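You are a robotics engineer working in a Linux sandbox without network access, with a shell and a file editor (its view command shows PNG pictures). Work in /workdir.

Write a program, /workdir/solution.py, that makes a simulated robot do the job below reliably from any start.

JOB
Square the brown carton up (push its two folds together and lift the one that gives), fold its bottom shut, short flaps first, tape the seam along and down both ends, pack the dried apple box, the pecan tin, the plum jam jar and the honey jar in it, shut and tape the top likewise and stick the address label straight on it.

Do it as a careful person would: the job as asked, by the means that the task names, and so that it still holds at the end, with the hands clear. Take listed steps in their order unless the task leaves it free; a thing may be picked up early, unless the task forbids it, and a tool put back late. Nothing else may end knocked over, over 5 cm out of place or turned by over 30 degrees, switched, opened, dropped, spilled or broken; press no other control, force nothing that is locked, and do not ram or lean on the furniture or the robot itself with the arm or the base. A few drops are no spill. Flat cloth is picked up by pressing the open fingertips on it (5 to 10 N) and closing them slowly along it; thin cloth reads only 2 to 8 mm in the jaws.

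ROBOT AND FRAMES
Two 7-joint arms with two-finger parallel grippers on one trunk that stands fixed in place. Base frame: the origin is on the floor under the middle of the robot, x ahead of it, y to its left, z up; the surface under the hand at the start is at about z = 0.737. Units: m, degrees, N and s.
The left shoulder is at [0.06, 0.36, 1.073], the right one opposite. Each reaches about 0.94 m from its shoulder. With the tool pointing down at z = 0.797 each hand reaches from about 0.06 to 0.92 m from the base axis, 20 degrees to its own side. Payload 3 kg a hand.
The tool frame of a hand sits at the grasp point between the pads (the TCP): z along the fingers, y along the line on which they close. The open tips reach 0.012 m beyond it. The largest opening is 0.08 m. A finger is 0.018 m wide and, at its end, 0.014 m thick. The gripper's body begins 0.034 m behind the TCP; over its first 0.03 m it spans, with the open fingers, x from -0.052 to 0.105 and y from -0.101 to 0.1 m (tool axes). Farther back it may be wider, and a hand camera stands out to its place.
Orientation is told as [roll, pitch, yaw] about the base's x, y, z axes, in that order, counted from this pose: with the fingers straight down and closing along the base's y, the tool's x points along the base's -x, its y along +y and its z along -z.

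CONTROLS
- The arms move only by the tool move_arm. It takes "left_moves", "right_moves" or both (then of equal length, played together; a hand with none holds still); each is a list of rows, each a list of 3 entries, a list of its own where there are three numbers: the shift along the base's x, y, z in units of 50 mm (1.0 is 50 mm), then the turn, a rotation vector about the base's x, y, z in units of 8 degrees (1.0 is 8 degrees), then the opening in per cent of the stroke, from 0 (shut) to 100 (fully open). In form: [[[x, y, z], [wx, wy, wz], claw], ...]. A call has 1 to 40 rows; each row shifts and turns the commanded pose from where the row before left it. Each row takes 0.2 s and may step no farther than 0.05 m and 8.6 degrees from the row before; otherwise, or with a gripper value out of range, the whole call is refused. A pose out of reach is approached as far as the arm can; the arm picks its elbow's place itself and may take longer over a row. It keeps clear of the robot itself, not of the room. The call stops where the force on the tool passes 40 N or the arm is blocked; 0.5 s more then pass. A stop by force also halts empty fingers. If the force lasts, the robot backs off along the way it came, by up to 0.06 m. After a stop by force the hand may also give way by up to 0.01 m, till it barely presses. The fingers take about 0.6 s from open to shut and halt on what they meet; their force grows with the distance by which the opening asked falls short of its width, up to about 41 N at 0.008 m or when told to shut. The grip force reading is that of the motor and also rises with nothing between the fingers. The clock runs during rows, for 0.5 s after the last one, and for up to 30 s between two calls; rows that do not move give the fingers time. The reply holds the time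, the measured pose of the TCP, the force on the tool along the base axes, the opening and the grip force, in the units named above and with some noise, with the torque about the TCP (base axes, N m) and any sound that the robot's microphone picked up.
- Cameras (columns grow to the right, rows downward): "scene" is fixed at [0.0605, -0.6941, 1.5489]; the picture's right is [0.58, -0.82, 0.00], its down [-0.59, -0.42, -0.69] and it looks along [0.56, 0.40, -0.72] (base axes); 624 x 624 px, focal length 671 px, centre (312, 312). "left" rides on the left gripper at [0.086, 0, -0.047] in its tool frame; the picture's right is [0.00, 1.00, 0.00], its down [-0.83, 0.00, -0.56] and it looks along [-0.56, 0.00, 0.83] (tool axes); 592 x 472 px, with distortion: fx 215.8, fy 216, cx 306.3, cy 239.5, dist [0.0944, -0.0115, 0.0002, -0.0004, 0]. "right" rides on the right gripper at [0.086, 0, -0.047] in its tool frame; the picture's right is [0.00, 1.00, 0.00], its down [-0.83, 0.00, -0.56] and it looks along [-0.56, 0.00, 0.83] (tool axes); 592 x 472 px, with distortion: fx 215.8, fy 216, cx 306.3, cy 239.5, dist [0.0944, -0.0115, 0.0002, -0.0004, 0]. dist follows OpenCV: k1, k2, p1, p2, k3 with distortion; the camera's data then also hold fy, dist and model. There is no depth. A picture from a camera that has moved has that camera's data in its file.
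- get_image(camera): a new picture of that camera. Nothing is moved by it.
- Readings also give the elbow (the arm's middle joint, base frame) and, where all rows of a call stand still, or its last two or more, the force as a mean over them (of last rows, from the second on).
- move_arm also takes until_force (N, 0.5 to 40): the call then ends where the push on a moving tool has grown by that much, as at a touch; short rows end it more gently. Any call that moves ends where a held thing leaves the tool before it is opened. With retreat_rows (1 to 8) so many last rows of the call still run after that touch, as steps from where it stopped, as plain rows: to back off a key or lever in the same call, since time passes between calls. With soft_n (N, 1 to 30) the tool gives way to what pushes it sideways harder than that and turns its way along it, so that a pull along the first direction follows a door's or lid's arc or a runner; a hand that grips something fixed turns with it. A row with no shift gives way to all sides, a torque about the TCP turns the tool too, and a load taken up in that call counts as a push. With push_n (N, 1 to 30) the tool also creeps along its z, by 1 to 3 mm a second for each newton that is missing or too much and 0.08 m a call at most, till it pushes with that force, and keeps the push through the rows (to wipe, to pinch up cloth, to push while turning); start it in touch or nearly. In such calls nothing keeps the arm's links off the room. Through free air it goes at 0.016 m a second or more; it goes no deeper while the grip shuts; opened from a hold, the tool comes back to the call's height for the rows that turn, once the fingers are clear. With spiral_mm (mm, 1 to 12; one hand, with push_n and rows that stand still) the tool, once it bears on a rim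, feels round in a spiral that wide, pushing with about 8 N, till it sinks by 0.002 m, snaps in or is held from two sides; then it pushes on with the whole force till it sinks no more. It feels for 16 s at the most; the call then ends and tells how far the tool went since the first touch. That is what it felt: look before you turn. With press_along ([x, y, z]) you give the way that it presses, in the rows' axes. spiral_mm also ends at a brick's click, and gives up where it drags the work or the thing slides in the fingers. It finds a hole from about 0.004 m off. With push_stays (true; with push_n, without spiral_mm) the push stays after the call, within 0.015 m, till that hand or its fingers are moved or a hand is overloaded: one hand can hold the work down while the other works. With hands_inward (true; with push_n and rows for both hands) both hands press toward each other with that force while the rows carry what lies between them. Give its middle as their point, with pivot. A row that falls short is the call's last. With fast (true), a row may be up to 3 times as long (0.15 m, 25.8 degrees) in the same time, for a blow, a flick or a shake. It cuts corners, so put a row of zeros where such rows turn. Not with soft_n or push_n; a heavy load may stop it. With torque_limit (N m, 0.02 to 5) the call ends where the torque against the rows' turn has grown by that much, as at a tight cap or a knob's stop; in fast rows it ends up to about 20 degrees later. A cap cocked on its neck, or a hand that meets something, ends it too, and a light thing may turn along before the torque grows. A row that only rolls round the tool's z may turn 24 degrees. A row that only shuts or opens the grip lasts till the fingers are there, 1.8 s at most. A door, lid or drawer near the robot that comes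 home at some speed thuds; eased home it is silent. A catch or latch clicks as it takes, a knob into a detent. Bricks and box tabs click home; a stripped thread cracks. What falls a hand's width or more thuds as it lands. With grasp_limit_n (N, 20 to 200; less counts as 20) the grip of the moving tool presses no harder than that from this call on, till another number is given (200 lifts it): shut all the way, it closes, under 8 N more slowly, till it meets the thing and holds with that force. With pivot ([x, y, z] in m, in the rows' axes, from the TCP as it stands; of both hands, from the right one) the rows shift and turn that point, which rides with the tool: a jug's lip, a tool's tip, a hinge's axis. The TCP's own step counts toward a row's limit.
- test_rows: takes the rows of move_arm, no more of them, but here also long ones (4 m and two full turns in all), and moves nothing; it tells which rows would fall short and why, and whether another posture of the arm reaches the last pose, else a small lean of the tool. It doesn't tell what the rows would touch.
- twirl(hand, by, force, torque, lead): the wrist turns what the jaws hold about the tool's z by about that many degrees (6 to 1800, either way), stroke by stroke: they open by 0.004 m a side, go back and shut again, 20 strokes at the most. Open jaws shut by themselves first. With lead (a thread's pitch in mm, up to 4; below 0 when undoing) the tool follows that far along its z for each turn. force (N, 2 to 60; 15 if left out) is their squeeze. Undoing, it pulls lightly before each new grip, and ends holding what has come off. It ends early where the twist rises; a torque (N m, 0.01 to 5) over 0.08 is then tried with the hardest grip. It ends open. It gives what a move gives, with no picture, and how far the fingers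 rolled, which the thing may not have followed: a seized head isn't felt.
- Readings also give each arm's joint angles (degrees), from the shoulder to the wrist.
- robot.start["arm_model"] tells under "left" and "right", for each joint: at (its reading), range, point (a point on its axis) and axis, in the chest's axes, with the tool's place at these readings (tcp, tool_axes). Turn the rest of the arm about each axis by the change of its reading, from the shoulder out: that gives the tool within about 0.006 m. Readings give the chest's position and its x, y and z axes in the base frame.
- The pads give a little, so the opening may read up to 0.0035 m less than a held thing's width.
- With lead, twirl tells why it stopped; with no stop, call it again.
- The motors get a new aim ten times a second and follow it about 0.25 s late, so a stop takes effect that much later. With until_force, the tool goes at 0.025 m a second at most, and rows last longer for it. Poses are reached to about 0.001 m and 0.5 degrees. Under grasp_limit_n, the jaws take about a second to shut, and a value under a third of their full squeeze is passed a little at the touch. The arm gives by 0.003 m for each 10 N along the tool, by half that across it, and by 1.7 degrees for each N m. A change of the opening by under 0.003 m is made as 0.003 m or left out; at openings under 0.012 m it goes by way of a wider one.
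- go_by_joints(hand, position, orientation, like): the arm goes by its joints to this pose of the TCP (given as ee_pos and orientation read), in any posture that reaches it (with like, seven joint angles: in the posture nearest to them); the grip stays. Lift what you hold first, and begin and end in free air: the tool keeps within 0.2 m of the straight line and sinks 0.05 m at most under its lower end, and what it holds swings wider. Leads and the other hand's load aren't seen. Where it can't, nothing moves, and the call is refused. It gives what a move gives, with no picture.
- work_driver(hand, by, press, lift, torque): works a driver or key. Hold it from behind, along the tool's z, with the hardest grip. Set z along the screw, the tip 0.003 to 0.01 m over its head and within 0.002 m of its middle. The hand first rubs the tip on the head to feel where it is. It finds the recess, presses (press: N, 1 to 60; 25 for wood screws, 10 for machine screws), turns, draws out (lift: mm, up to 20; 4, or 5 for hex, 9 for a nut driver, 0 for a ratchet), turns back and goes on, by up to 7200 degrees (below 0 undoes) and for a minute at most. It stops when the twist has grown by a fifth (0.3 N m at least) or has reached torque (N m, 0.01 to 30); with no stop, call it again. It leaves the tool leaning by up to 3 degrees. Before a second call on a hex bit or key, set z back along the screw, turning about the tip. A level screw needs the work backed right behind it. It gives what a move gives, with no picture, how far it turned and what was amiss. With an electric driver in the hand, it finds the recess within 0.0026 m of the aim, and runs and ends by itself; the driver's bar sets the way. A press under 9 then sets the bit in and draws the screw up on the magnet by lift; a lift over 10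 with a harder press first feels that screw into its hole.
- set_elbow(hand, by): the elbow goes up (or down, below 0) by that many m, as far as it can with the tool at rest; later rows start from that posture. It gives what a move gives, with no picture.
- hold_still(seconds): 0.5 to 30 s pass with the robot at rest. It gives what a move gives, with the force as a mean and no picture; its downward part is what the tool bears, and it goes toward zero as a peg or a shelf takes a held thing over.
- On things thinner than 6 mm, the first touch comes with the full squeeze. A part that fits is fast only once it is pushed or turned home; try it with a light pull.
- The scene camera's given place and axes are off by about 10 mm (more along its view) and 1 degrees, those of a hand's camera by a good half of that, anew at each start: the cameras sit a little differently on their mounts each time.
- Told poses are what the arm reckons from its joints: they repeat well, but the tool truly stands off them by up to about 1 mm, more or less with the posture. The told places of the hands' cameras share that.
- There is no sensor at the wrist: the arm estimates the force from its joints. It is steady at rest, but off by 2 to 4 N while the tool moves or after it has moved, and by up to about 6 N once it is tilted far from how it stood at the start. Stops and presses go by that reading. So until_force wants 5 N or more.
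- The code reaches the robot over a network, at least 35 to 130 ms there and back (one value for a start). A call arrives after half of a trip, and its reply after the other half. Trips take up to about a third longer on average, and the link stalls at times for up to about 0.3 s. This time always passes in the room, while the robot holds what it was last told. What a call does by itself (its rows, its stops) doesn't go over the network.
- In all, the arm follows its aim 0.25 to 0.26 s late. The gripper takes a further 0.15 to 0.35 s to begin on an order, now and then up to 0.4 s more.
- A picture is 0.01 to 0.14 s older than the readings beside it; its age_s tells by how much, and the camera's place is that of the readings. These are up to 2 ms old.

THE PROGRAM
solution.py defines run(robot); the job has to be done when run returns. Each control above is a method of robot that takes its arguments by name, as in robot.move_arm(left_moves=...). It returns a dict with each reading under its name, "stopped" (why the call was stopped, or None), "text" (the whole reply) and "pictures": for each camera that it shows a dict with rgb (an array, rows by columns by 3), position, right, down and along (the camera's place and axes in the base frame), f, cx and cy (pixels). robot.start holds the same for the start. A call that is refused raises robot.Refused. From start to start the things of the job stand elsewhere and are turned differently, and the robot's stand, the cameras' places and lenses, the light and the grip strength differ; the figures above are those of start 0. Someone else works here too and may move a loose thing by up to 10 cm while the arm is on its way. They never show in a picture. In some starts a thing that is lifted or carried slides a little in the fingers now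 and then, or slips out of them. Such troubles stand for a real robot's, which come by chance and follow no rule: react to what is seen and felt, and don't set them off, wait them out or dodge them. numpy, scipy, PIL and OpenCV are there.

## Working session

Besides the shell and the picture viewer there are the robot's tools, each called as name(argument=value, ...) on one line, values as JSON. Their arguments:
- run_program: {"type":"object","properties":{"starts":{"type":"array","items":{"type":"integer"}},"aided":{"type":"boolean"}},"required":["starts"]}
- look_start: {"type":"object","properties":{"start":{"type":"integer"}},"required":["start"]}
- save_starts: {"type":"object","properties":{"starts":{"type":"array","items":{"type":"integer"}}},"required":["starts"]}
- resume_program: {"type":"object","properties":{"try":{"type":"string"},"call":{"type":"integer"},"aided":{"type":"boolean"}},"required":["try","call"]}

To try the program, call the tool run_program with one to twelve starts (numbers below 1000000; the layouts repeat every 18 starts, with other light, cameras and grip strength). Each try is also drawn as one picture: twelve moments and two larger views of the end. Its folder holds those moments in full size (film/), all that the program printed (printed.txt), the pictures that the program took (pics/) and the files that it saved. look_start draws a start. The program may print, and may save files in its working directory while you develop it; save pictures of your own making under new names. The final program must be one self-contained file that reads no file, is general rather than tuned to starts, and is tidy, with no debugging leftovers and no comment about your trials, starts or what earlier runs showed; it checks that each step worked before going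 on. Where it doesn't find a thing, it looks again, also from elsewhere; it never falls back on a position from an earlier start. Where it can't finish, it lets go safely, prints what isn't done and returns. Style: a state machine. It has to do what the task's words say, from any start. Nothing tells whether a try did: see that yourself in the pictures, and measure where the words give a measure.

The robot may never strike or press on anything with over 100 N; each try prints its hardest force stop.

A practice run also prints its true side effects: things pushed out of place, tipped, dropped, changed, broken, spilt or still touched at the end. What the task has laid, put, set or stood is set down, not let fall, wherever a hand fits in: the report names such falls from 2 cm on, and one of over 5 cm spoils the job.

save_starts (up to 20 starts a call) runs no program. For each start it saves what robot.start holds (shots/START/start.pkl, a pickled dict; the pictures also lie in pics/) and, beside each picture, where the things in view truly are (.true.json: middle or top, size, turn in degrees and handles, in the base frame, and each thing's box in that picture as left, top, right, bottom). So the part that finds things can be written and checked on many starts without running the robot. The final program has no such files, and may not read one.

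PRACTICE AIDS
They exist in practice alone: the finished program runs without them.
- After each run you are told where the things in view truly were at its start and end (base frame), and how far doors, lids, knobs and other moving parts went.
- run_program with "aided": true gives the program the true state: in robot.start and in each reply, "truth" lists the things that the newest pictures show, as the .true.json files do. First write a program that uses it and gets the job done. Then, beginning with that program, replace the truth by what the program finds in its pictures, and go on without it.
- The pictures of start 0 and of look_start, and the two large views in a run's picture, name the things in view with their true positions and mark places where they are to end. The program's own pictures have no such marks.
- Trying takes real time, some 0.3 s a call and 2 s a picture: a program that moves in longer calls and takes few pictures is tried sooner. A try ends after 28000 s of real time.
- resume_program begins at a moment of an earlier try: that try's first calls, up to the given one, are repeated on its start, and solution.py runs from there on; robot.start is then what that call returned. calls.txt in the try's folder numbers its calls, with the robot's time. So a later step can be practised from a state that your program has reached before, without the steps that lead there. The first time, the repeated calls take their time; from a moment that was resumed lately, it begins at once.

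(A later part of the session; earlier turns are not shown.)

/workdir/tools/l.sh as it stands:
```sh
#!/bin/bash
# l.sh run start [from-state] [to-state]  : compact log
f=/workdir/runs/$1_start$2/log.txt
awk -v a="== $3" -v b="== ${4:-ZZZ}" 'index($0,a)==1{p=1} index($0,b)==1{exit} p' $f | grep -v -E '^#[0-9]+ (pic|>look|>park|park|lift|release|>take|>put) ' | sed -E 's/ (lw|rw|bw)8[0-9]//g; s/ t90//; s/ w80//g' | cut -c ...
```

run_program(starts=[0,1,6,14,15,17], aided=true)

```text
start 0: the program ran to its end; ended at 450 s after 202 calls; force stops 0; side effects: pp jam was dropped, not set down; plum jam jar was let fall 8 cm into its place; picture: runs/059_start0/film.png
truly, at the start (base frame, m): brown carton middle [0.626, -0.223, 0.739], turned -100.0 degrees; dried apple box middle [0.572, 0.027, 0.754], turned -103.0 degrees; brown carton inside top [0.582, -0.215, 0.826], turned -100.0 degrees; pecan tin middle [0.679, 0.162, 0.752], turned -87.0 degrees; plum jam jar middle [0.661, 0.063, 0.766], turned 106.0 degrees; honey jar middle [0.492, 0.071, 0.766], turned 81.0 degrees; address label middle [0.788, 0.063, 0.812], turned -72.0 degrees; brown carton back wall middle [0.596, -0.39, 0.749], turned to 178.0 degrees (shut 90.0, open 0.0); brown carton back bottom flap middle [0.503, -0.374, 0.749], turned to 0.0 degrees (shut 90.0, open 0.0); brown carton right wall middle [0.59, -0.425, 0.742], turned to 2.0 degrees (shut 90.0, open 0.0); brown carton right bottom flap middle [0.501, -0.409, 0.742], turned to -0.0 degrees (shut 90.0, open 0.0); brown carton back top flap middle [0.688, -0.407, 0.749], turned to 0.0 degrees (shut 90.0, open 0.0); brown carton front bottom flap middle [0.533, -0.207, 0.739], turned to 0.0 degrees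 (shut 90.0, open 0.0); brown carton left wall middle [0.632, -0.189, 0.746], turned to 2.0 degrees (shut 90.0, open 0.0); brown carton right top flap middle [0.678, -0.441, 0.742], turned to -0.0 degrees (shut 90.0, open 0.0); brown carton left bottom flap middle [0.543, -0.173, 0.746], turned to 0.0 degrees (shut 90.0, open 0.0)
truly, at the end (base frame, m): brown carton middle [0.6, -0.216, 0.874], turned 6.0 degrees; honey jar middle [0.492, 0.071, 0.766], turned 81.0 degrees; red tape gun middle [0.583, -0.607, 0.766], turned -16.0 degrees; brown carton front top flap middle [0.6, -0.216, 0.78], turned to 0.6 degrees (shut 90.0, open 0.0); leaflet middle [0.899, -0.431, 0.87], turned -90.0 degrees
truly, parts that move: brown carton back wall turns from 90 (shut) to 0 (open) degrees: 178 at the start, 45 to 178 on the way, 92.3 at the end; brown carton back bottom flap turns from 90 (shut) to 0 (open) degrees: 0 at the start, 0 to 90.3 on the way, 90.3 at the end; brown carton right wall turns from 90 (shut) to 0 (open) degrees: 2 at the start, 2 to 135 on the way, 87.7 at the end; brown carton right bottom flap turns from 90 (shut) to 0 (open) degrees: -0 at the start, -0 to 146.9 on the way, 90 at the end; brown carton back top flap turns from 90 (shut) to 0 (open) degrees: 0 at the start, -0.3 to 1.9 on the way, 1.3 at the end; brown carton front bottom flap turns from 90 (shut) to 0 (open) degrees: 0 at the start, 0 to 90.3 on the way, 90.2 at the end; brown carton left wall turns from 90 (shut) to 0 (open) degrees: 2 at the start, 2 to 135 on the way, 87.7 at the end; brown carton right top flap turns from 90 (shut) to 0 (open) degrees: -0 at the start, -0 to -0 on the way, -0 at the end
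Trying to make room for the carton: stopped in row 5 (left hand): the held thing left the tool; the commanded pose is now the measured one
Trying to square the carton up: the right hand did not get where it was sent

start 1: the program ran to its end; ended at 248 s after 112 calls; force stops 1, the hardest at 40 N; side effects: pp carton back is still touched; picture: runs/059_start1/film.png
truly, at the start (base frame, m): brown carton middle [0.588, -0.268, 0.746], turned -81.0 degrees; dried apple box middle [0.553, 0.027, 0.761], turned -87.0 degrees; brown carton inside top [0.543, -0.275, 0.833], turned -81.0 degrees; pecan tin middle [0.668, 0.029, 0.759], turned -162.0 degrees; plum jam jar middle [0.579, -0.081, 0.773], turned 87.0 degrees; honey jar middle [0.465, -0.135, 0.773], turned -51.0 degrees; address label middle [0.849, -0.068, 0.82], turned -77.0 degrees; brown carton left bottom flap middle [0.493, -0.247, 0.753], turned to 0.0 degrees (shut 90.0, open 0.0); brown carton front bottom flap middle [0.495, -0.283, 0.746], turned to 0.0 degrees (shut 90.0, open 0.0); brown carton left wall middle [0.582, -0.234, 0.753], turned to 2.0 degrees (shut 90.0, open 0.0); brown carton back bottom flap middle [0.521, -0.451, 0.756], turned to 0.0 degrees (shut 90.0, open 0.0); brown carton back wall middle [0.613, -0.436, 0.756], turned to 178.0 degrees (shut 90.0, open 0.0); brown carton left top flap middle [0.671, -0.22, 0.753], turned to 0.0 degrees (shut 90.0, open 0.0); brown carton front top flap middle [0.68, -0.254, 0.746], turned to 0.0 degrees (shut 90.0, open 0.0); brown carton back top flap middle [0.706, -0.422, 0.756], turned to 0.0 degrees (shut 90.0, open 0.0); label feeder middle [0.874, -0.062, 0.782], turned -77.0 degrees
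truly, at the end (base frame, m): brown carton middle [0.583, -0.233, 0.746], turned -82.0 degrees; dried apple box middle [0.553, 0.027, 0.761], turned -87.0 degrees; brown carton inside top [0.539, -0.239, 0.833], turned -82.0 degrees; pecan tin middle [0.761, 0.079, 0.759], turned 153.0 degrees; plum jam jar middle [0.662, 0.159, 0.773], turned 87.0 degrees; address label middle [0.849, -0.068, 0.82], turned -77.0 degrees; brown carton back wall middle [0.605, -0.402, 0.761], turned to 176.2 degrees (shut 90.0, open 0.0); brown carton back top flap middle [0.698, -0.389, 0.761], turned to 0.2 degrees (shut 90.0, open 0.0); brown carton back bottom flap middle [0.512, -0.414, 0.761], turned to 0.2 degrees (shut 90.0, open 0.0); brown carton left wall middle [0.579, -0.198, 0.756], turned to 3.8 degrees (shut 90.0, open 0.0); brown carton front top flap middle [0.676, -0.221, 0.746], turned to 0.0 degrees (shut 90.0, open 0.0); brown carton front bottom flap middle [0.49, -0.246, 0.746], turned to 0.0 degrees (shut 90.0, open 0.0); brown carton right bottom flap middle [0.521, -0.448, 0.752], turned to -0.0 degrees (shut 90.0, open 0.0); brown carton left top flap middle [0.668, -0.187, 0.756], turned to 0.0 degrees (shut 90.0, open 0.0); brown carton left bottom flap middle [0.489, -0.21, 0.756], turned to 0.0 degrees (shut 90.0, open 0.0); leaflet middle [0.945, -0.384, 0.877], turned -89.0 degrees
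truly, parts that move: brown carton left bottom flap turns from 90 (shut) to 0 (open) degrees: 0 at the start, 0 to 0 on the way, 0 at the end; brown carton front bottom flap turns from 90 (shut) to 0 (open) degrees: 0 at the start, 0 to 0 on the way, 0 at the end; brown carton left wall turns from 90 (shut) to 0 (open) degrees: 2 at the start, 2 to 89.9 on the way, 3.8 at the end; brown carton back bottom flap turns from 90 (shut) to 0 (open) degrees: 0 at the start, 0 to 0.2 on the way, 0.2 at the end; brown carton back wall turns from 90 (shut) to 0 (open) degrees: 178 at the start, 90.2 to 178 on the way, 176.2 at the end; brown carton left top flap turns from 90 (shut) to 0 (open) degrees: 0 at the start, 0 to 0 on the way, 0 at the end; brown carton front top flap turns from 90 (shut) to 0 (open) degrees: 0 at the start, 0 to 0.1 on the way, 0 at the end; brown carton back top flap turns from 90 (shut) to 0 (open) degrees: 0 at the start, 0 to 0.2 on the way, 0.2 at the end
Trying to square the carton up: stopped in row 5 (left hand): the force on the tool passed its limit at 40 N (the readings are from after the stop); the commanded pose is now the measured one
Trying to square the carton up: the right hand did not get where it was sent

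start 6: the program ran to its end; ended at 231 s after 111 calls; force stops 2, the hardest at 54 N; side effects: none; picture: runs/059_start6/film.png
truly, at the start (base frame, m): brown carton middle [0.454, -0.181, 0.738], turned -70.0 degrees; dried apple box middle [0.344, 0.191, 0.754], turned -89.0 degrees; brown carton inside top [0.412, -0.197, 0.825], turned -70.0 degrees; pecan tin middle [0.448, 0.237, 0.752], turned -69.0 degrees; plum jam jar middle [0.493, 0.058, 0.765], turned -89.0 degrees; honey jar middle [0.394, 0.026, 0.765], turned -93.0 degrees; address label middle [0.597, 0.122, 0.812], turned -79.0 degrees; label feeder middle [0.623, 0.127, 0.774], turned -79.0 degrees; brown carton back top flap middle [0.601, -0.308, 0.748], turned to 0.0 degrees (shut 90.0, open 0.0); brown carton right top flap middle [0.609, -0.342, 0.741], turned to -0.0 degrees (shut 90.0, open 0.0); leaflet middle [0.864, -0.168, 0.869], turned -70.0 degrees; brown carton back wall middle [0.513, -0.341, 0.748], turned to 178.0 degrees (shut 90.0, open 0.0); brown carton right wall middle [0.525, -0.374, 0.741], turned to 2.0 degrees (shut 90.0, open 0.0); brown carton front top flap middle [0.542, -0.149, 0.738], turned to 0.0 degrees (shut 90.0, open 0.0); brown carton left top flap middle [0.526, -0.117, 0.745], turned to 0.0 degrees (shut 90.0, open 0.0); brown carton back bottom flap middle [0.425, -0.373, 0.748], turned to 0.0 degrees (shut 90.0, open 0.0)
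truly, at the end (base frame, m): brown carton middle [0.444, -0.128, 0.738], turned -83.0 degrees; dried apple box middle [0.344, 0.191, 0.754], turned -89.0 degrees; brown carton inside top [0.4, -0.133, 0.825], turned -83.0 degrees; plum jam jar middle [0.493, 0.06, 0.765], turned -90.0 degrees; honey jar middle [0.639, -0.058, 0.765], turned -92.0 degrees; address label middle [0.597, 0.122, 0.812], turned -79.0 degrees; brown carton back wall middle [0.463, -0.297, 0.757], turned to 175.2 degrees (shut 90.0, open 0.0); brown carton right wall middle [0.467, -0.332, 0.746], turned to 4.8 degrees (shut 90.0, open 0.0); brown carton back top flap middle [0.556, -0.286, 0.756], turned to 0.1 degrees (shut 90.0, open 0.0); brown carton back bottom flap middle [0.37, -0.307, 0.756], turned to 0.1 degrees (shut 90.0, open 0.0); brown carton left wall middle [0.44, -0.093, 0.749], turned to 4.8 degrees (shut 90.0, open 0.0); brown carton front top flap middle [0.537, -0.118, 0.739], turned to 0.4 degrees (shut 90.0, open 0.0); brown carton front bottom flap middle [0.351, -0.139, 0.739], turned to 0.3 degrees (shut 90.0, open 0.0); brown carton right top flap middle [0.556, -0.322, 0.746], turned to 0.3 degrees (shut 90.0, open 0.0); brown carton right bottom flap middle [0.378, -0.342, 0.746], turned to 0.3 degrees (shut 90.0, open 0.0); brown carton left top flap middle [0.529, -0.083, 0.75], turned to -0.2 degrees (shut 90.0, open 0.0)
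truly, parts that move: brown carton back top flap turns from 90 (shut) to 0 (open) degrees: 0 at the start, 0 to 0.1 on the way, 0.1 at the end; brown carton right top flap turns from 90 (shut) to 0 (open) degrees: -0 at the start, -0 to 0.4 on the way, 0.3 at the end; brown carton back wall turns from 90 (shut) to 0 (open) degrees: 178 at the start, 94.3 to 178 on the way, 175.2 at the end; brown carton right wall turns from 90 (shut) to 0 (open) degrees: 2 at the start, 2 to 85.7 on the way, 4.8 at the end; brown carton front top flap turns from 90 (shut) to 0 (open) degrees: 0 at the start, 0 to 0.7 on the way, 0.4 at the end; brown carton left top flap turns from 90 (shut) to 0 (open) degrees: 0 at the start, -0.3 to 0 on the way, -0.2 at the end; brown carton back bottom flap turns from 90 (shut) to 0 (open) degrees: 0 at the start, -0.1 to 0.1 on the way, 0.1 at the end; brown carton right bottom flap turns from 90 (shut) to 0 (open) degrees: -0 at the start, -0 to 0.4 on the way, 0.3 at the end
Trying to square the carton up: stopped in row 4 (left hand): the force on the tool passed its limit at 54 N (the readings are from after the stop); the commanded pose is now the measured one
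Trying to square the carton up: stopped in row 4 (left hand): the force on the tool passed its limit at 43 N (the readings are from after the stop); the commanded pose is now the measured one

start 14: the program ran to its end; ended at 251 s after 113 calls; force stops 0; side effects: none; picture: runs/059_start14/film.png
truly, at the start (base frame, m): brown carton middle [0.48, -0.347, 0.75], turned -83.0 degrees; dried apple box middle [0.462, 0.089, 0.765], turned -113.0 degrees; brown carton inside top [0.436, -0.353, 0.836], turned -83.0 degrees; pecan tin middle [0.577, -0.002, 0.763], turned 118.0 degrees; plum jam jar middle [0.489, -0.14, 0.776], turned -73.0 degrees; honey jar middle [0.435, -0.057, 0.776], turned -179.0 degrees; address label middle [0.701, -0.041, 0.823], turned -99.0 degrees; brown carton back bottom flap middle [0.407, -0.527, 0.76], turned to 0.0 degrees (shut 90.0, open 0.0); brown carton back wall middle [0.5, -0.516, 0.76], turned to 178.0 degrees (shut 90.0, open 0.0); brown carton front bottom flap middle [0.387, -0.358, 0.75], turned to 0.0 degrees (shut 90.0, open 0.0); label feeder middle [0.727, -0.045, 0.785], turned -99.0 degrees; brown carton back top flap middle [0.594, -0.504, 0.76], turned to 0.0 degrees (shut 90.0, open 0.0); brown carton left bottom flap middle [0.386, -0.323, 0.757], turned to 0.0 degrees (shut 90.0, open 0.0); brown carton left wall middle [0.476, -0.312, 0.757], turned to 2.0 degrees (shut 90.0, open 0.0); brown carton front top flap middle [0.573, -0.336, 0.75], turned to 0.0 degrees (shut 90.0, open 0.0); brown carton left top flap middle [0.565, -0.301, 0.757], turned to 0.0 degrees (shut 90.0, open 0.0)
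truly, at the end (base frame, m): brown carton middle [0.487, -0.256, 0.75], turned -92.0 degrees; dried apple box middle [0.462, 0.089, 0.765], turned -113.0 degrees; brown carton inside top [0.443, -0.254, 0.836], turned -92.0 degrees; pecan tin middle [0.577, -0.002, 0.763], turned 118.0 degrees; plum jam jar middle [0.643, 0.096, 0.776], turned -73.0 degrees; honey jar middle [0.435, -0.057, 0.776], turned -179.0 degrees; address label middle [0.701, -0.041, 0.823], turned -99.0 degrees; brown carton back wall middle [0.482, -0.425, 0.772], turned to 173.7 degrees (shut 90.0, open 0.0); brown carton back bottom flap middle [0.388, -0.422, 0.772], turned to 0.2 degrees (shut 90.0, open 0.0); brown carton back top flap middle [0.576, -0.428, 0.772], turned to 0.2 degrees (shut 90.0, open 0.0); brown carton left wall middle [0.489, -0.22, 0.763], turned to 6.3 degrees (shut 90.0, open 0.0); brown carton front bottom flap middle [0.394, -0.253, 0.75], turned to 0.0 degrees (shut 90.0, open 0.0); brown carton front top flap middle [0.581, -0.259, 0.75], turned to 0.0 degrees (shut 90.0, open 0.0); brown carton left bottom flap middle [0.399, -0.217, 0.763], turned to 0.0 degrees (shut 90.0, open 0.0); brown carton left top flap middle [0.578, -0.223, 0.763], turned to 0.0 degrees (shut 90.0, open 0.0); leaflet middle [0.813, -0.403, 0.881], turned -102.0 degrees
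truly, parts that move: brown carton back bottom flap turns from 90 (shut) to 0 (open) degrees: 0 at the start, 0 to 0.2 on the way, 0.2 at the end; brown carton back wall turns from 90 (shut) to 0 (open) degrees: 178 at the start, 87.7 to 178 on the way, 173.7 at the end; brown carton front bottom flap turns from 90 (shut) to 0 (open) degrees: 0 at the start, 0 to 0 on the way, 0 at the end; brown carton back top flap turns from 90 (shut) to 0 (open) degrees: 0 at the start, 0 to 0.2 on the way, 0.2 at the end; brown carton left bottom flap turns from 90 (shut) to 0 (open) degrees: 0 at the start, 0 to 0 on the way, 0 at the end; brown carton left wall turns from 90 (shut) to 0 (open) degrees: 2 at the start, 2 to 92.3 on the way, 6.3 at the end; brown carton front top flap turns from 90 (shut) to 0 (open) degrees: 0 at the start, 0 to 0 on the way, 0 at the end; brown carton left top flap turns from 90 (shut) to 0 (open) degrees: 0 at the start, 0 to 0 on the way, 0 at the end
Trying to square the carton up: the right hand did not get where it was sent
Trying to square the carton up: the right hand did not get where it was sent

start 15: the program ran to its end; ended at 698 s after 322 calls; force stops 0; side effects: none; picture: runs/059_start15/film.png
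truly, at the start (base frame, m): brown carton middle [0.733, -0.28, 0.743], turned -114.0 degrees; dried apple box middle [0.571, 0.111, 0.758], turned -20.0 degrees; brown carton inside top [0.692, -0.261, 0.829], turned -114.0 degrees; pecan tin middle [0.714, 0.053, 0.756], turned -134.0 degrees; plum jam jar middle [0.881, -0.159, 0.769], turned -37.0 degrees; honey jar middle [0.576, -0.004, 0.769], turned -103.0 degrees; address label middle [0.837, 0.005, 0.816], turned -79.0 degrees; brown carton back bottom flap middle [0.577, -0.396, 0.752], turned to 0.0 degrees (shut 90.0, open 0.0); brown carton right bottom flap middle [0.566, -0.429, 0.746], turned to -0.0 degrees (shut 90.0, open 0.0); brown carton back wall middle [0.662, -0.434, 0.752], turned to 178.0 degrees (shut 90.0, open 0.0); brown carton right wall middle [0.648, -0.467, 0.746], turned to 2.0 degrees (shut 90.0, open 0.0); brown carton front bottom flap middle [0.647, -0.241, 0.743], turned to 0.0 degrees (shut 90.0, open 0.0); brown carton left bottom flap middle [0.665, -0.21, 0.75], turned to 0.0 degrees (shut 90.0, open 0.0); brown carton back top flap middle [0.748, -0.473, 0.752], turned to 0.0 degrees (shut 90.0, open 0.0); label feeder middle [0.862, 0.01, 0.778], turned -79.0 degrees; brown carton left wall middle [0.747, -0.248, 0.75], turned to 2.0 degrees (shut 90.0, open 0.0)
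truly, at the end (base frame, m): brown carton middle [0.629, -0.305, 0.793], turned 169.0 degrees; dried apple box middle [0.55, -0.222, 0.765], turned -101.0 degrees; brown carton inside top [0.647, -0.22, 0.749], turned 169.0 degrees; pecan tin middle [0.73, -0.259, 0.763], turned 80.0 degrees; plum jam jar middle [0.864, -0.088, 0.769], turned -46.0 degrees; honey jar middle [0.761, 0.18, 0.769], turned -103.0 degrees; address label middle [0.837, 0.005, 0.816], turned -79.0 degrees; brown carton front top flap middle [0.623, -0.338, 0.872], turned to -49.7 degrees (shut 90.0, open 0.0); brown carton back top flap middle [0.657, -0.134, 0.887], turned to 0.0 degrees (shut 90.0, open 0.0); brown carton right top flap middle [0.524, -0.196, 0.883], turned to -0.1 degrees (shut 90.0, open 0.0); brown carton left top flap middle [0.764, -0.244, 0.883], turned to -1.2 degrees (shut 90.0, open 0.0); brown carton back wall middle [0.657, -0.134, 0.793], turned to 92.2 degrees (shut 90.0, open 0.0); brown carton right wall middle [0.524, -0.195, 0.793], turned to 87.8 degrees (shut 90.0, open 0.0); brown carton left wall middle [0.763, -0.243, 0.793], turned to 87.8 degrees (shut 90.0, open 0.0); brown carton front bottom flap middle [0.638, -0.263, 0.743], turned to 90.2 degrees (shut 90.0, open 0.0); brown carton back bottom flap middle [0.649, -0.176, 0.743], turned to 90.2 degrees (shut 90.0, open 0.0)
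truly, parts that move: brown carton back bottom flap turns from 90 (shut) to 0 (open) degrees: 0 at the start, 0 to 90.3 on the way, 90.2 at the end; brown carton right bottom flap turns from 90 (shut) to 0 (open) degrees: -0 at the start, -0 to 144.8 on the way, 89.9 at the end; brown carton back wall turns from 90 (shut) to 0 (open) degrees: 178 at the start, 45 to 178 on the way, 92.2 at the end; brown carton right wall turns from 90 (shut) to 0 (open) degrees: 2 at the start, 2 to 135 on the way, 87.8 at the end; brown carton front bottom flap turns from 90 (shut) to 0 (open) degrees: 0 at the start, 0 to 90.3 on the way, 90.2 at the end; brown carton left bottom flap turns from 90 (shut) to 0 (open) degrees: 0 at the start, 0 to 145.9 on the way, 89.9 at the end; brown carton back top flap turns from 90 (shut) to 0 (open) degrees: 0 at the start, -5.4 to 0.8 on the way, 0 at the end; brown carton left wall turns from 90 (shut) to 0 (open) degrees: 2 at the start, 2 to 135 on the way, 87.8 at the end
Trying to make room for the carton: there is no room to move the plum jam jar
Trying to square the carton up: the right hand did not get where it was sent

start 17: the program ran to its end; ended at 329 s after 157 calls; force stops 0; side effects: none; picture: runs/059_start17/film.png
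truly, at the start (base frame, m): brown carton middle [0.495, -0.173, 0.742], turned -94.0 degrees; dried apple box middle [0.4, 0.125, 0.757], turned -91.0 degrees; brown carton inside top [0.451, -0.17, 0.829], turned -94.0 degrees; pecan tin middle [0.503, 0.151, 0.755], turned -2.0 degrees; plum jam jar middle [0.503, 0.234, 0.769], turned -37.0 degrees; honey jar middle [0.397, 0.006, 0.769], turned 71.0 degrees; address label middle [0.616, 0.051, 0.815], turned -90.0 degrees; label feeder middle [0.642, 0.05, 0.778], turned -90.0 degrees; brown carton left wall middle [0.497, -0.138, 0.749], turned to 2.0 degrees (shut 90.0, open 0.0); brown carton back wall middle [0.484, -0.342, 0.752], turned to 178.0 degrees (shut 90.0, open 0.0); brown carton left top flap middle [0.587, -0.144, 0.749], turned to 0.0 degrees (shut 90.0, open 0.0); brown carton front top flap middle [0.589, -0.179, 0.742], turned to 0.0 degrees (shut 90.0, open 0.0); brown carton left bottom flap middle [0.408, -0.132, 0.749], turned to 0.0 degrees (shut 90.0, open 0.0); brown carton front bottom flap middle [0.401, -0.167, 0.742], turned to 0.0 degrees (shut 90.0, open 0.0); brown carton back top flap middle [0.578, -0.349, 0.752], turned to 0.0 degrees (shut 90.0, open 0.0); brown carton back bottom flap middle [0.39, -0.336, 0.752], turned to 0.0 degrees (shut 90.0, open 0.0)
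truly, at the end (base frame, m): dried apple box middle [0.4, 0.125, 0.757], turned -91.0 degrees; brown carton inside top [0.387, -0.174, 0.829], turned -88.0 degrees; pecan tin middle [0.503, 0.151, 0.755], turned -2.0 degrees; plum jam jar middle [0.503, 0.234, 0.769], turned -37.0 degrees; honey jar middle [0.401, 0.26, 0.769], turned 71.0 degrees; address label middle [0.616, 0.051, 0.815], turned -90.0 degrees; brown carton back wall middle [0.437, -0.341, 0.766], turned to 173.1 degrees (shut 90.0, open 0.0); brown carton right wall middle [0.438, -0.377, 0.752], turned to 6.9 degrees (shut 90.0, open 0.0); brown carton back top flap middle [0.531, -0.338, 0.766], turned to 0.2 degrees (shut 90.0, open 0.0); brown carton back bottom flap middle [0.343, -0.344, 0.766], turned to 0.2 degrees (shut 90.0, open 0.0); brown carton left wall middle [0.43, -0.137, 0.756], turned to 6.9 degrees (shut 90.0, open 0.0); brown carton front top flap middle [0.525, -0.17, 0.742], turned to 0.0 degrees (shut 90.0, open 0.0); brown carton front bottom flap middle [0.338, -0.176, 0.742], turned to 0.0 degrees (shut 90.0, open 0.0); brown carton right top flap middle [0.528, -0.374, 0.752], turned to -0.0 degrees (shut 90.0, open 0.0); brown carton right bottom flap middle [0.348, -0.38, 0.752], turned to -0.0 degrees (shut 90.0, open 0.0); brown carton left top flap middle [0.52, -0.134, 0.756], turned to 0.0 degrees (shut 90.0, open 0.0)
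truly, parts that move: brown carton left wall turns from 90 (shut) to 0 (open) degrees: 2 at the start, 2 to 90.8 on the way, 6.9 at the end; brown carton back wall turns from 90 (shut) to 0 (open) degrees: 178 at the start, 89.2 to 178 on the way, 173.1 at the end; brown carton left top flap turns from 90 (shut) to 0 (open) degrees: 0 at the start, 0 to 0 on the way, 0 at the end; brown carton front top flap turns from 90 (shut) to 0 (open) degrees: 0 at the start, 0 to 0 on the way, 0 at the end; brown carton left bottom flap turns from 90 (shut) to 0 (open) degrees: 0 at the start, 0 to 0 on the way, 0 at the end; brown carton front bottom flap turns from 90 (shut) to 0 (open) degrees: 0 at the start, 0 to 0 on the way, 0 at the end; brown carton back top flap turns from 90 (shut) to 0 (open) degrees: 0 at the start, 0 to 0.2 on the way, 0.2 at the end; brown carton back bottom flap turns from 90 (shut) to 0 (open) degrees: 0 at the start, 0 to 0.2 on the way, 0.2 at the end
Trying to find the things: the plum jam jar is nowhere to be seen
Trying to square the carton up: the right hand did not get where it was sent
```

```bash
cd /workdir && for s in 0 1 6 14 15 17; do echo "--- $s"; grep -E -B1 'TROUBLE|CRASH' runs/059_start$s/log.txt | grep -v '^--' | cut -c1-140; done; for s in 1 14; do W=230 tools/l.sh 059 $s square | head -24; done
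```

```text
--- 0
#61 >put L 689,100,887 F-0,-1,0 w4 e163 lw2 c569,-188,739 y-98 t0 !! stopped in row 5 (left hand): the held thing left the tool; the command
TROUBLE lay_out stopped in row 5 (left hand): the held thing left the tool; the commanded pose is now the measured one
#89 shear_tube R 556,-266,769 F-2,-0,0 w40 e101 lw3  
TROUBLE square the right hand did not get where it was sent
#202 >put R 525,-610,796 F-1,-2,-1 w0  c600,-216,874 y6 t90 !! stopped in row 36 (right hand): the held thing left the tool; the commanded p
TROUBLE tape_bottom stopped in row 36 (right hand): the held thing left the tool; the commanded pose is now the measured one
--- 1
#69 fold R 629,-546,771 F0,0,1 w40 e13 lw2 c586,-254,746 y-82 t0 !! stopped in row 5 (left hand): the force on the tool passed its limit at 
TROUBLE square stopped in row 5 (left hand): the force on the tool passed its limit at 40 N (the readings are from after the stop); the comm
#91 shear_tube R 596,-331,776 F1,-1,1 w40 e102 lw2 c584,-255,746 y-81 t0 
TROUBLE square the right hand did not get where it was sent
#112 shear_tube R 596,-332,779 F1,0,1 w40 e100 lw3 c583,-233,746 y-82 t0 
TROUBLE square the right hand did not get where it was sent
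--- 6
#73 open_tube L 423,-41,750 F-3,4,1 w40 e17 | R 509,-429,845 F-1,-3,0 w40 e15 lw34 c451,-168,739 y-77 t0 !! stopped in row 4 (left hand): th
TROUBLE square stopped in row 4 (left hand): the force on the tool passed its limit at 54 N (the readings are from after the stop); the comm
#88 open_tube L 426,-27,750 F-1,4,-1 w40 e12 | R 504,-413,850 F-0,-2,-0 w40 e10 lw36 c452,-154,739 y-79 t0 !! stopped in row 4 (left hand): 
TROUBLE square stopped in row 4 (left hand): the force on the tool passed its limit at 43 N (the readings are from after the stop); the comm
#111 shear_tube R 454,-221,774 F-2,-1,1 w40 e96 lw4 c444,-128,738 y-83 t0 
TROUBLE square the right hand did not get where it was sent
--- 14
#72 shear_tube R 489,-367,779 F0,-0,2 w40 e103 lw2 c488,-280,750 y-90 t0 
TROUBLE square the right hand did not get where it was sent
#93 shear_tube R 486,-359,792 F0,1,2 w40 e90 lw7 c487,-265,750 y-91 t0 
TROUBLE square the right hand did not get where it was sent
#113 shear_tube R 483,-345,790 F0,-1,0 w40 e92 lw6 c487,-256,750 y-92 t0 
TROUBLE square the right hand did not get where it was sent
--- 15
   see plum jam jar 0.866,-0.086,1.254 trust 0.76 shape0 err 2,2 0.0
TROUBLE lay_out there is no room to move the plum jam jar
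#108 shear_tube R 614,-281,773 F3,-2,1 w40 e102 lw2  
TROUBLE square the right hand did not get where it was sent
   see plum jam jar 0.864,-0.085,0.534 trust 0.83 shape0 err 0,3 0.0
TROUBLE pack no hand can take the plum jam jar
--- 17
   see plum jam jar 0.503,0.235,0.751 trust 0.62 shape0 err 0,1 0.0
TROUBLE survey the plum jam jar is nowhere to be seen
#138 shear_tube R 437,-270,783 F1,1,-0 w40 e91 lw6 c435,-182,742 y-89 t0 
TROUBLE square the right hand did not get where it was sent
#157 shear_tube R 435,-262,784 F1,-0,1 w40 e90 lw6  
TROUBLE square the right hand did not get where it was sent
== square @62 t130 real126
   see carton 0.600,-0.351,-81.523 [2.] trust 0.78 err -0,1 yaw -0.5 | lw2
#66 >open_tube L 568,-131,820 F2,-1,-0 w40 | R 633,-570,821 F2,-0,2 w40 lw2 c588,-268,746 y-81 t0 
#67 open_tube L 568,-132,760 F1,-0,1 w40 | R 634,-571,761 F-1,0,2 w40 lw2 c588,-268,746 y-81 t0 
#68 fold R 629,-550,761 F2,-13,1 w40 e6 lw2 c586,-256,747 y-82 t0 
#69 fold R 629,-546,771 F0,0,1 w40 e13 lw2 c586,-254,746 y-82 t0 !! stopped in row 5 (left hand): the force on the tool passed its limit at 40 N (the readings are from after the stop); the commanded pose is now the measured one
TROUBLE square stopped in row 5 (left hand): the force on the tool passed its limit at 40 N (the readings are from after the stop); the commanded pose is now the measured one
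#70 back_off L 569,-124,797 F2,-1,1 w40 lw2 c586,-254,746 y-82 t0 
#71 back_off R 628,-539,809 F0,-2,1 w40 lw2 c586,-254,746 y-82 t0 
== square @73 t154 real150
   see carton 0.598,-0.337,-81.920 [2.] trust 0.77 err -0,1 yaw 0.1 | lw2
#77 >open_tube L 566,-117,820 F1,-0,-0 w40 | R 628,-556,820 F-0,-1,1 w40 lw2 c586,-254,746 y-82 t0 
#78 open_tube L 567,-118,759 F1,-0,1 w40 | R 629,-557,761 F1,-0,3 w40 lw2 c586,-254,746 y-82 t0 
#79 fold R 625,-536,761 F2,-13,2 w40 e6 lw2 c585,-241,746 y-82 t0 
#80 fold R 624,-530,783 F7,-25,2 w40 M-0.0,0.5,0.1 e6 lw9 c585,-237,746 y-82 t0 
#81 fold R 624,-512,840 F1,-15,6 w40 e5 lw29 c586,-239,746 y-82 t0 
#82 open_tube L 570,-147,758 F-1,17,-1 w40 | R 625,-530,867 F3,-14,10 w40 lw39 c588,-276,746 y-82 t0 
#83 open_tube L 576,-175,760 F0,15,-1 w40 | R 627,-537,889 F1,-12,10 w40 lw51 c594,-306,748 y-82 t1 
#84 open_tube L 578,-194,762 F-0,14,-0 w40 M0.3,0.3,0.2 | R 626,-534,905 F2,-10,14 w40 lw61 c596,-326,749 y-82 t2 
#85 open_tube L 577,-196,776 F-2,12,-1 w40 | R 622,-508,918 F0,-8,16 w40 lw76 c596,-328,758 y-82 t6 
#86 open_tube L 578,-191,778 F-2,16,1 w40 M-0.7,-0.3,-0.1 | R 617,-473,926 F1,-13,18 w40  c597,-329,759 y-82 t6 
#87 open_tube R 617,-473,927 F3,-12,19 w40  c597,-329,759 y-82 t6 
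#88 open_tube L 567,-144,857 F1,-1,1 w40 e7 c596,-328,746 y-81 t0 
#91 shear_tube R 596,-331,776 F1,-1,1 w40 e102 lw2 c584,-255,746 y-81 t0 
== square @54 t111 real102
   see carton 0.491,-0.373,-91.866 [2.] trust 0.76 err -0,1 yaw 0.1 | lw2
#58 >open_tube L 498,-150,822 F-0,0,-2 w40 | R 483,-594,824 F1,-0,-1 w40 lw2 c494,-289,750 y-92 t0 
#59 open_tube L 497,-152,763 F0,-0,-1 w40 | R 484,-595,765 F0,-0,1 w40 lw2 c494,-289,750 y-92 t0 
#60 fold R 484,-574,764 F0,-14,1 w40 e6 lw2 c494,-276,750 y-92 t0 
#61 fold R 484,-567,785 F0,-29,1 w40 e5 lw9 c496,-272,750 y-92 t0 
#62 fold R 486,-549,844 F0,-15,5 w40 e6 lw30 c495,-275,750 y-92 t0 
#63 open_tube L 497,-180,762 F-1,19,1 w40 | R 484,-568,870 F0,-14,9 w40 lw39 c492,-311,750 y-92 t0 
#64 open_tube L 496,-210,761 F1,17,-4 w40 | R 484,-576,892 F2,-13,13 w40 lw50 c491,-342,750 y-92 t0 
#65 open_tube L 495,-230,764 F-0,15,-4 w40 | R 484,-571,909 F2,-11,16 w40 lw62 c490,-363,752 y-92 t1 
#66 open_tube L 496,-231,780 F0,12,-3 w40 | R 485,-545,921 F1,-10,19 w40 lw76 c491,-364,761 y-92 t5 
#67 open_tube L 496,-225,780 F0,15,-2 w40 M-1.1,-0.3,0.1 | R 486,-510,930 F1,-10,20 w40  c491,-365,761 y-92 t6 
#68 open_tube R 486,-510,930 F-0,-10,20 w40  c491,-365,761 y-92 t5 
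#69 open_tube L 493,-178,861 F0,-0,-3 w40 e7 lw74 c490,-332,750 y-91 t0 
#72 shear_tube R 489,-367,779 F0,-0,2 w40 e103 lw2 c488,-280,750 y-90 t0 
TROUBLE square the right hand did not get where it was sent
#73 back_off R 489,-350,812 F2,-1,-1 w40 lw2 c488,-280,750 y-90 t0 
== square @75 t158 real160
   see carton 0.487,-0.364,-90.046 [2.6] trust 0.65 err -1,1 yaw -0.0 | lw2
#79 >open_tube L 487,-142,823 F0,-0,-2 w40 | R 487,-585,824 F0,0,0 w40 lw2 c488,-280,750 y-90 t0 
#80 open_tube L 487,-143,762 F0,-0,-1 w40 | R 487,-586,765 F1,-0,-1 w40 lw2 c488,-280,750 y-90 t0 
#81 fold R 486,-565,763 F2,-14,0 w40 e6 lw2 c487,-267,750 y-90 t0 
#82 fold R 486,-558,786 F-1,-27,5 w40 e5 lw10 c488,-263,750 y-90 t0 
#83 fold R 487,-541,843 F3,-13,5 w40 e5 lw30 c487,-266,750 y-90 t0 
```

```bash
cd /workdir && for a in "1 87 91" "0 85 89" "0 104 111" "15 104 108" "17 134 138" "6 70 73"; do set -- $a; echo "-- $1"; awk -v a=$2 -v b=$3 '/^#/{n=substr($1,2)+0; if(n>=a&&n<=b)print}' runs/059_start$1/log.txt | cut -c1-150; done; grep -B3 -A3 -m1 shear_tube runs/051_start3/log.txt | cut -c1-150
```

```text
-- 1
#87 open_tube R 617,-473,927 F3,-12,19 w40  c597,-329,759 y-82 t6 
#88 open_tube L 567,-144,857 F1,-1,1 w40 e7 lw84 c596,-328,746 y-81 t0 
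#89 >park L 369,499,1099 F-0,-1,1 w40 lw28 c586,-264,746 y-82 t0 
#90 park L 370,500,1100 F2,0,1 w40 lw28 c586,-264,746 y-82 t0 
#91 shear_tube R 596,-331,776 F1,-1,1 w40 e102 lw2 c584,-255,746 y-81 t0 
-- 0
#85 open_tube R 536,-406,919 F-2,-11,19 w40   
#86 open_tube L 583,-78,849 F-1,-1,0 w40 e6 lw28  
#87 >park L 369,500,1101 F-0,-1,0 w40 lw28  
#88 park L 370,500,1100 F-0,-1,0 w40 lw28  
#89 shear_tube R 556,-266,769 F-2,-0,0 w40 e101 lw3  
-- 0
#104 open_tube L 577,-116,767 F0,5,-0 w40 | R 535,-427,908 F2,-7,8 w40 lw77  
#105 open_tube L 577,-110,768 F-0,4,-1 w40 | R 540,-392,917 F-2,-7,6 w40 lw92  
#106 open_tube R 541,-390,912 F-2,-6,15 w40 e6 lw94  
#107 open_tube L 582,-60,849 F-1,-1,-1 w40 e4   
#108 >park L 370,500,1100 F-0,-2,0 w40   
#109 park L 369,500,1100 F-0,0,1 w40   
#110 shear_tube R 561,-255,855 F-1,-13,26 w40 M0.7,-0.3,-0.1 e16 lw135  
#111 square L 370,500,1100 F-0,0,1 w40 | R 560,-254,855 F0,-9,16 w40 M0.7,-0.3,-0.1 lw135  
-- 15
#104 open_tube R 586,-420,923 F-2,-10,16 w40   
#105 open_tube L 650,-95,852 F-1,-0,-1 w40 e8 lw73  
#106 >park L 370,499,1100 F2,-0,-1 w40 lw28  
#107 park L 370,500,1100 F1,-1,1 w40 lw27  
#108 shear_tube R 614,-281,773 F3,-2,1 w40 e102 lw2  
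-- 17
#134 open_tube R 437,-411,922 F1,-11,18 w40 M0.1,-0.5,-0.1  c439,-270,754 y-91 t6 
#135 open_tube L 438,-78,852 F1,0,-1 w40 e5 lw28 c436,-191,742 y-90 t0 
#136 >park L 370,499,1100 F-0,-1,1 w40  c436,-191,742 y-90 t0 
#137 park L 370,500,1100 F-0,-0,-0 w40  c436,-191,742 y-90 t0 
#138 shear_tube R 437,-270,783 F1,1,-0 w40 e91 lw6 c435,-182,742 y-89 t0 
-- 6
#70 fold R 510,-443,752 F3,-12,4 w40 e5 lw2 c448,-152,739 y-78 t0 
#71 fold R 510,-436,773 F5,-24,2 w40 e4 lw8 c448,-147,738 y-78 t0 
#72 fold R 506,-420,832 F2,-14,4 w40 M0.2,0.3,-0.3 e5 lw29 c448,-151,738 y-78 t0 
#73 open_tube L 423,-41,750 F-3,4,1 w40 e17 | R 509,-429,845 F-1,-3,0 w40 e15 lw34 c451,-168,739 y-77 t0 !! stopped in row 4 (left hand): the force on
```

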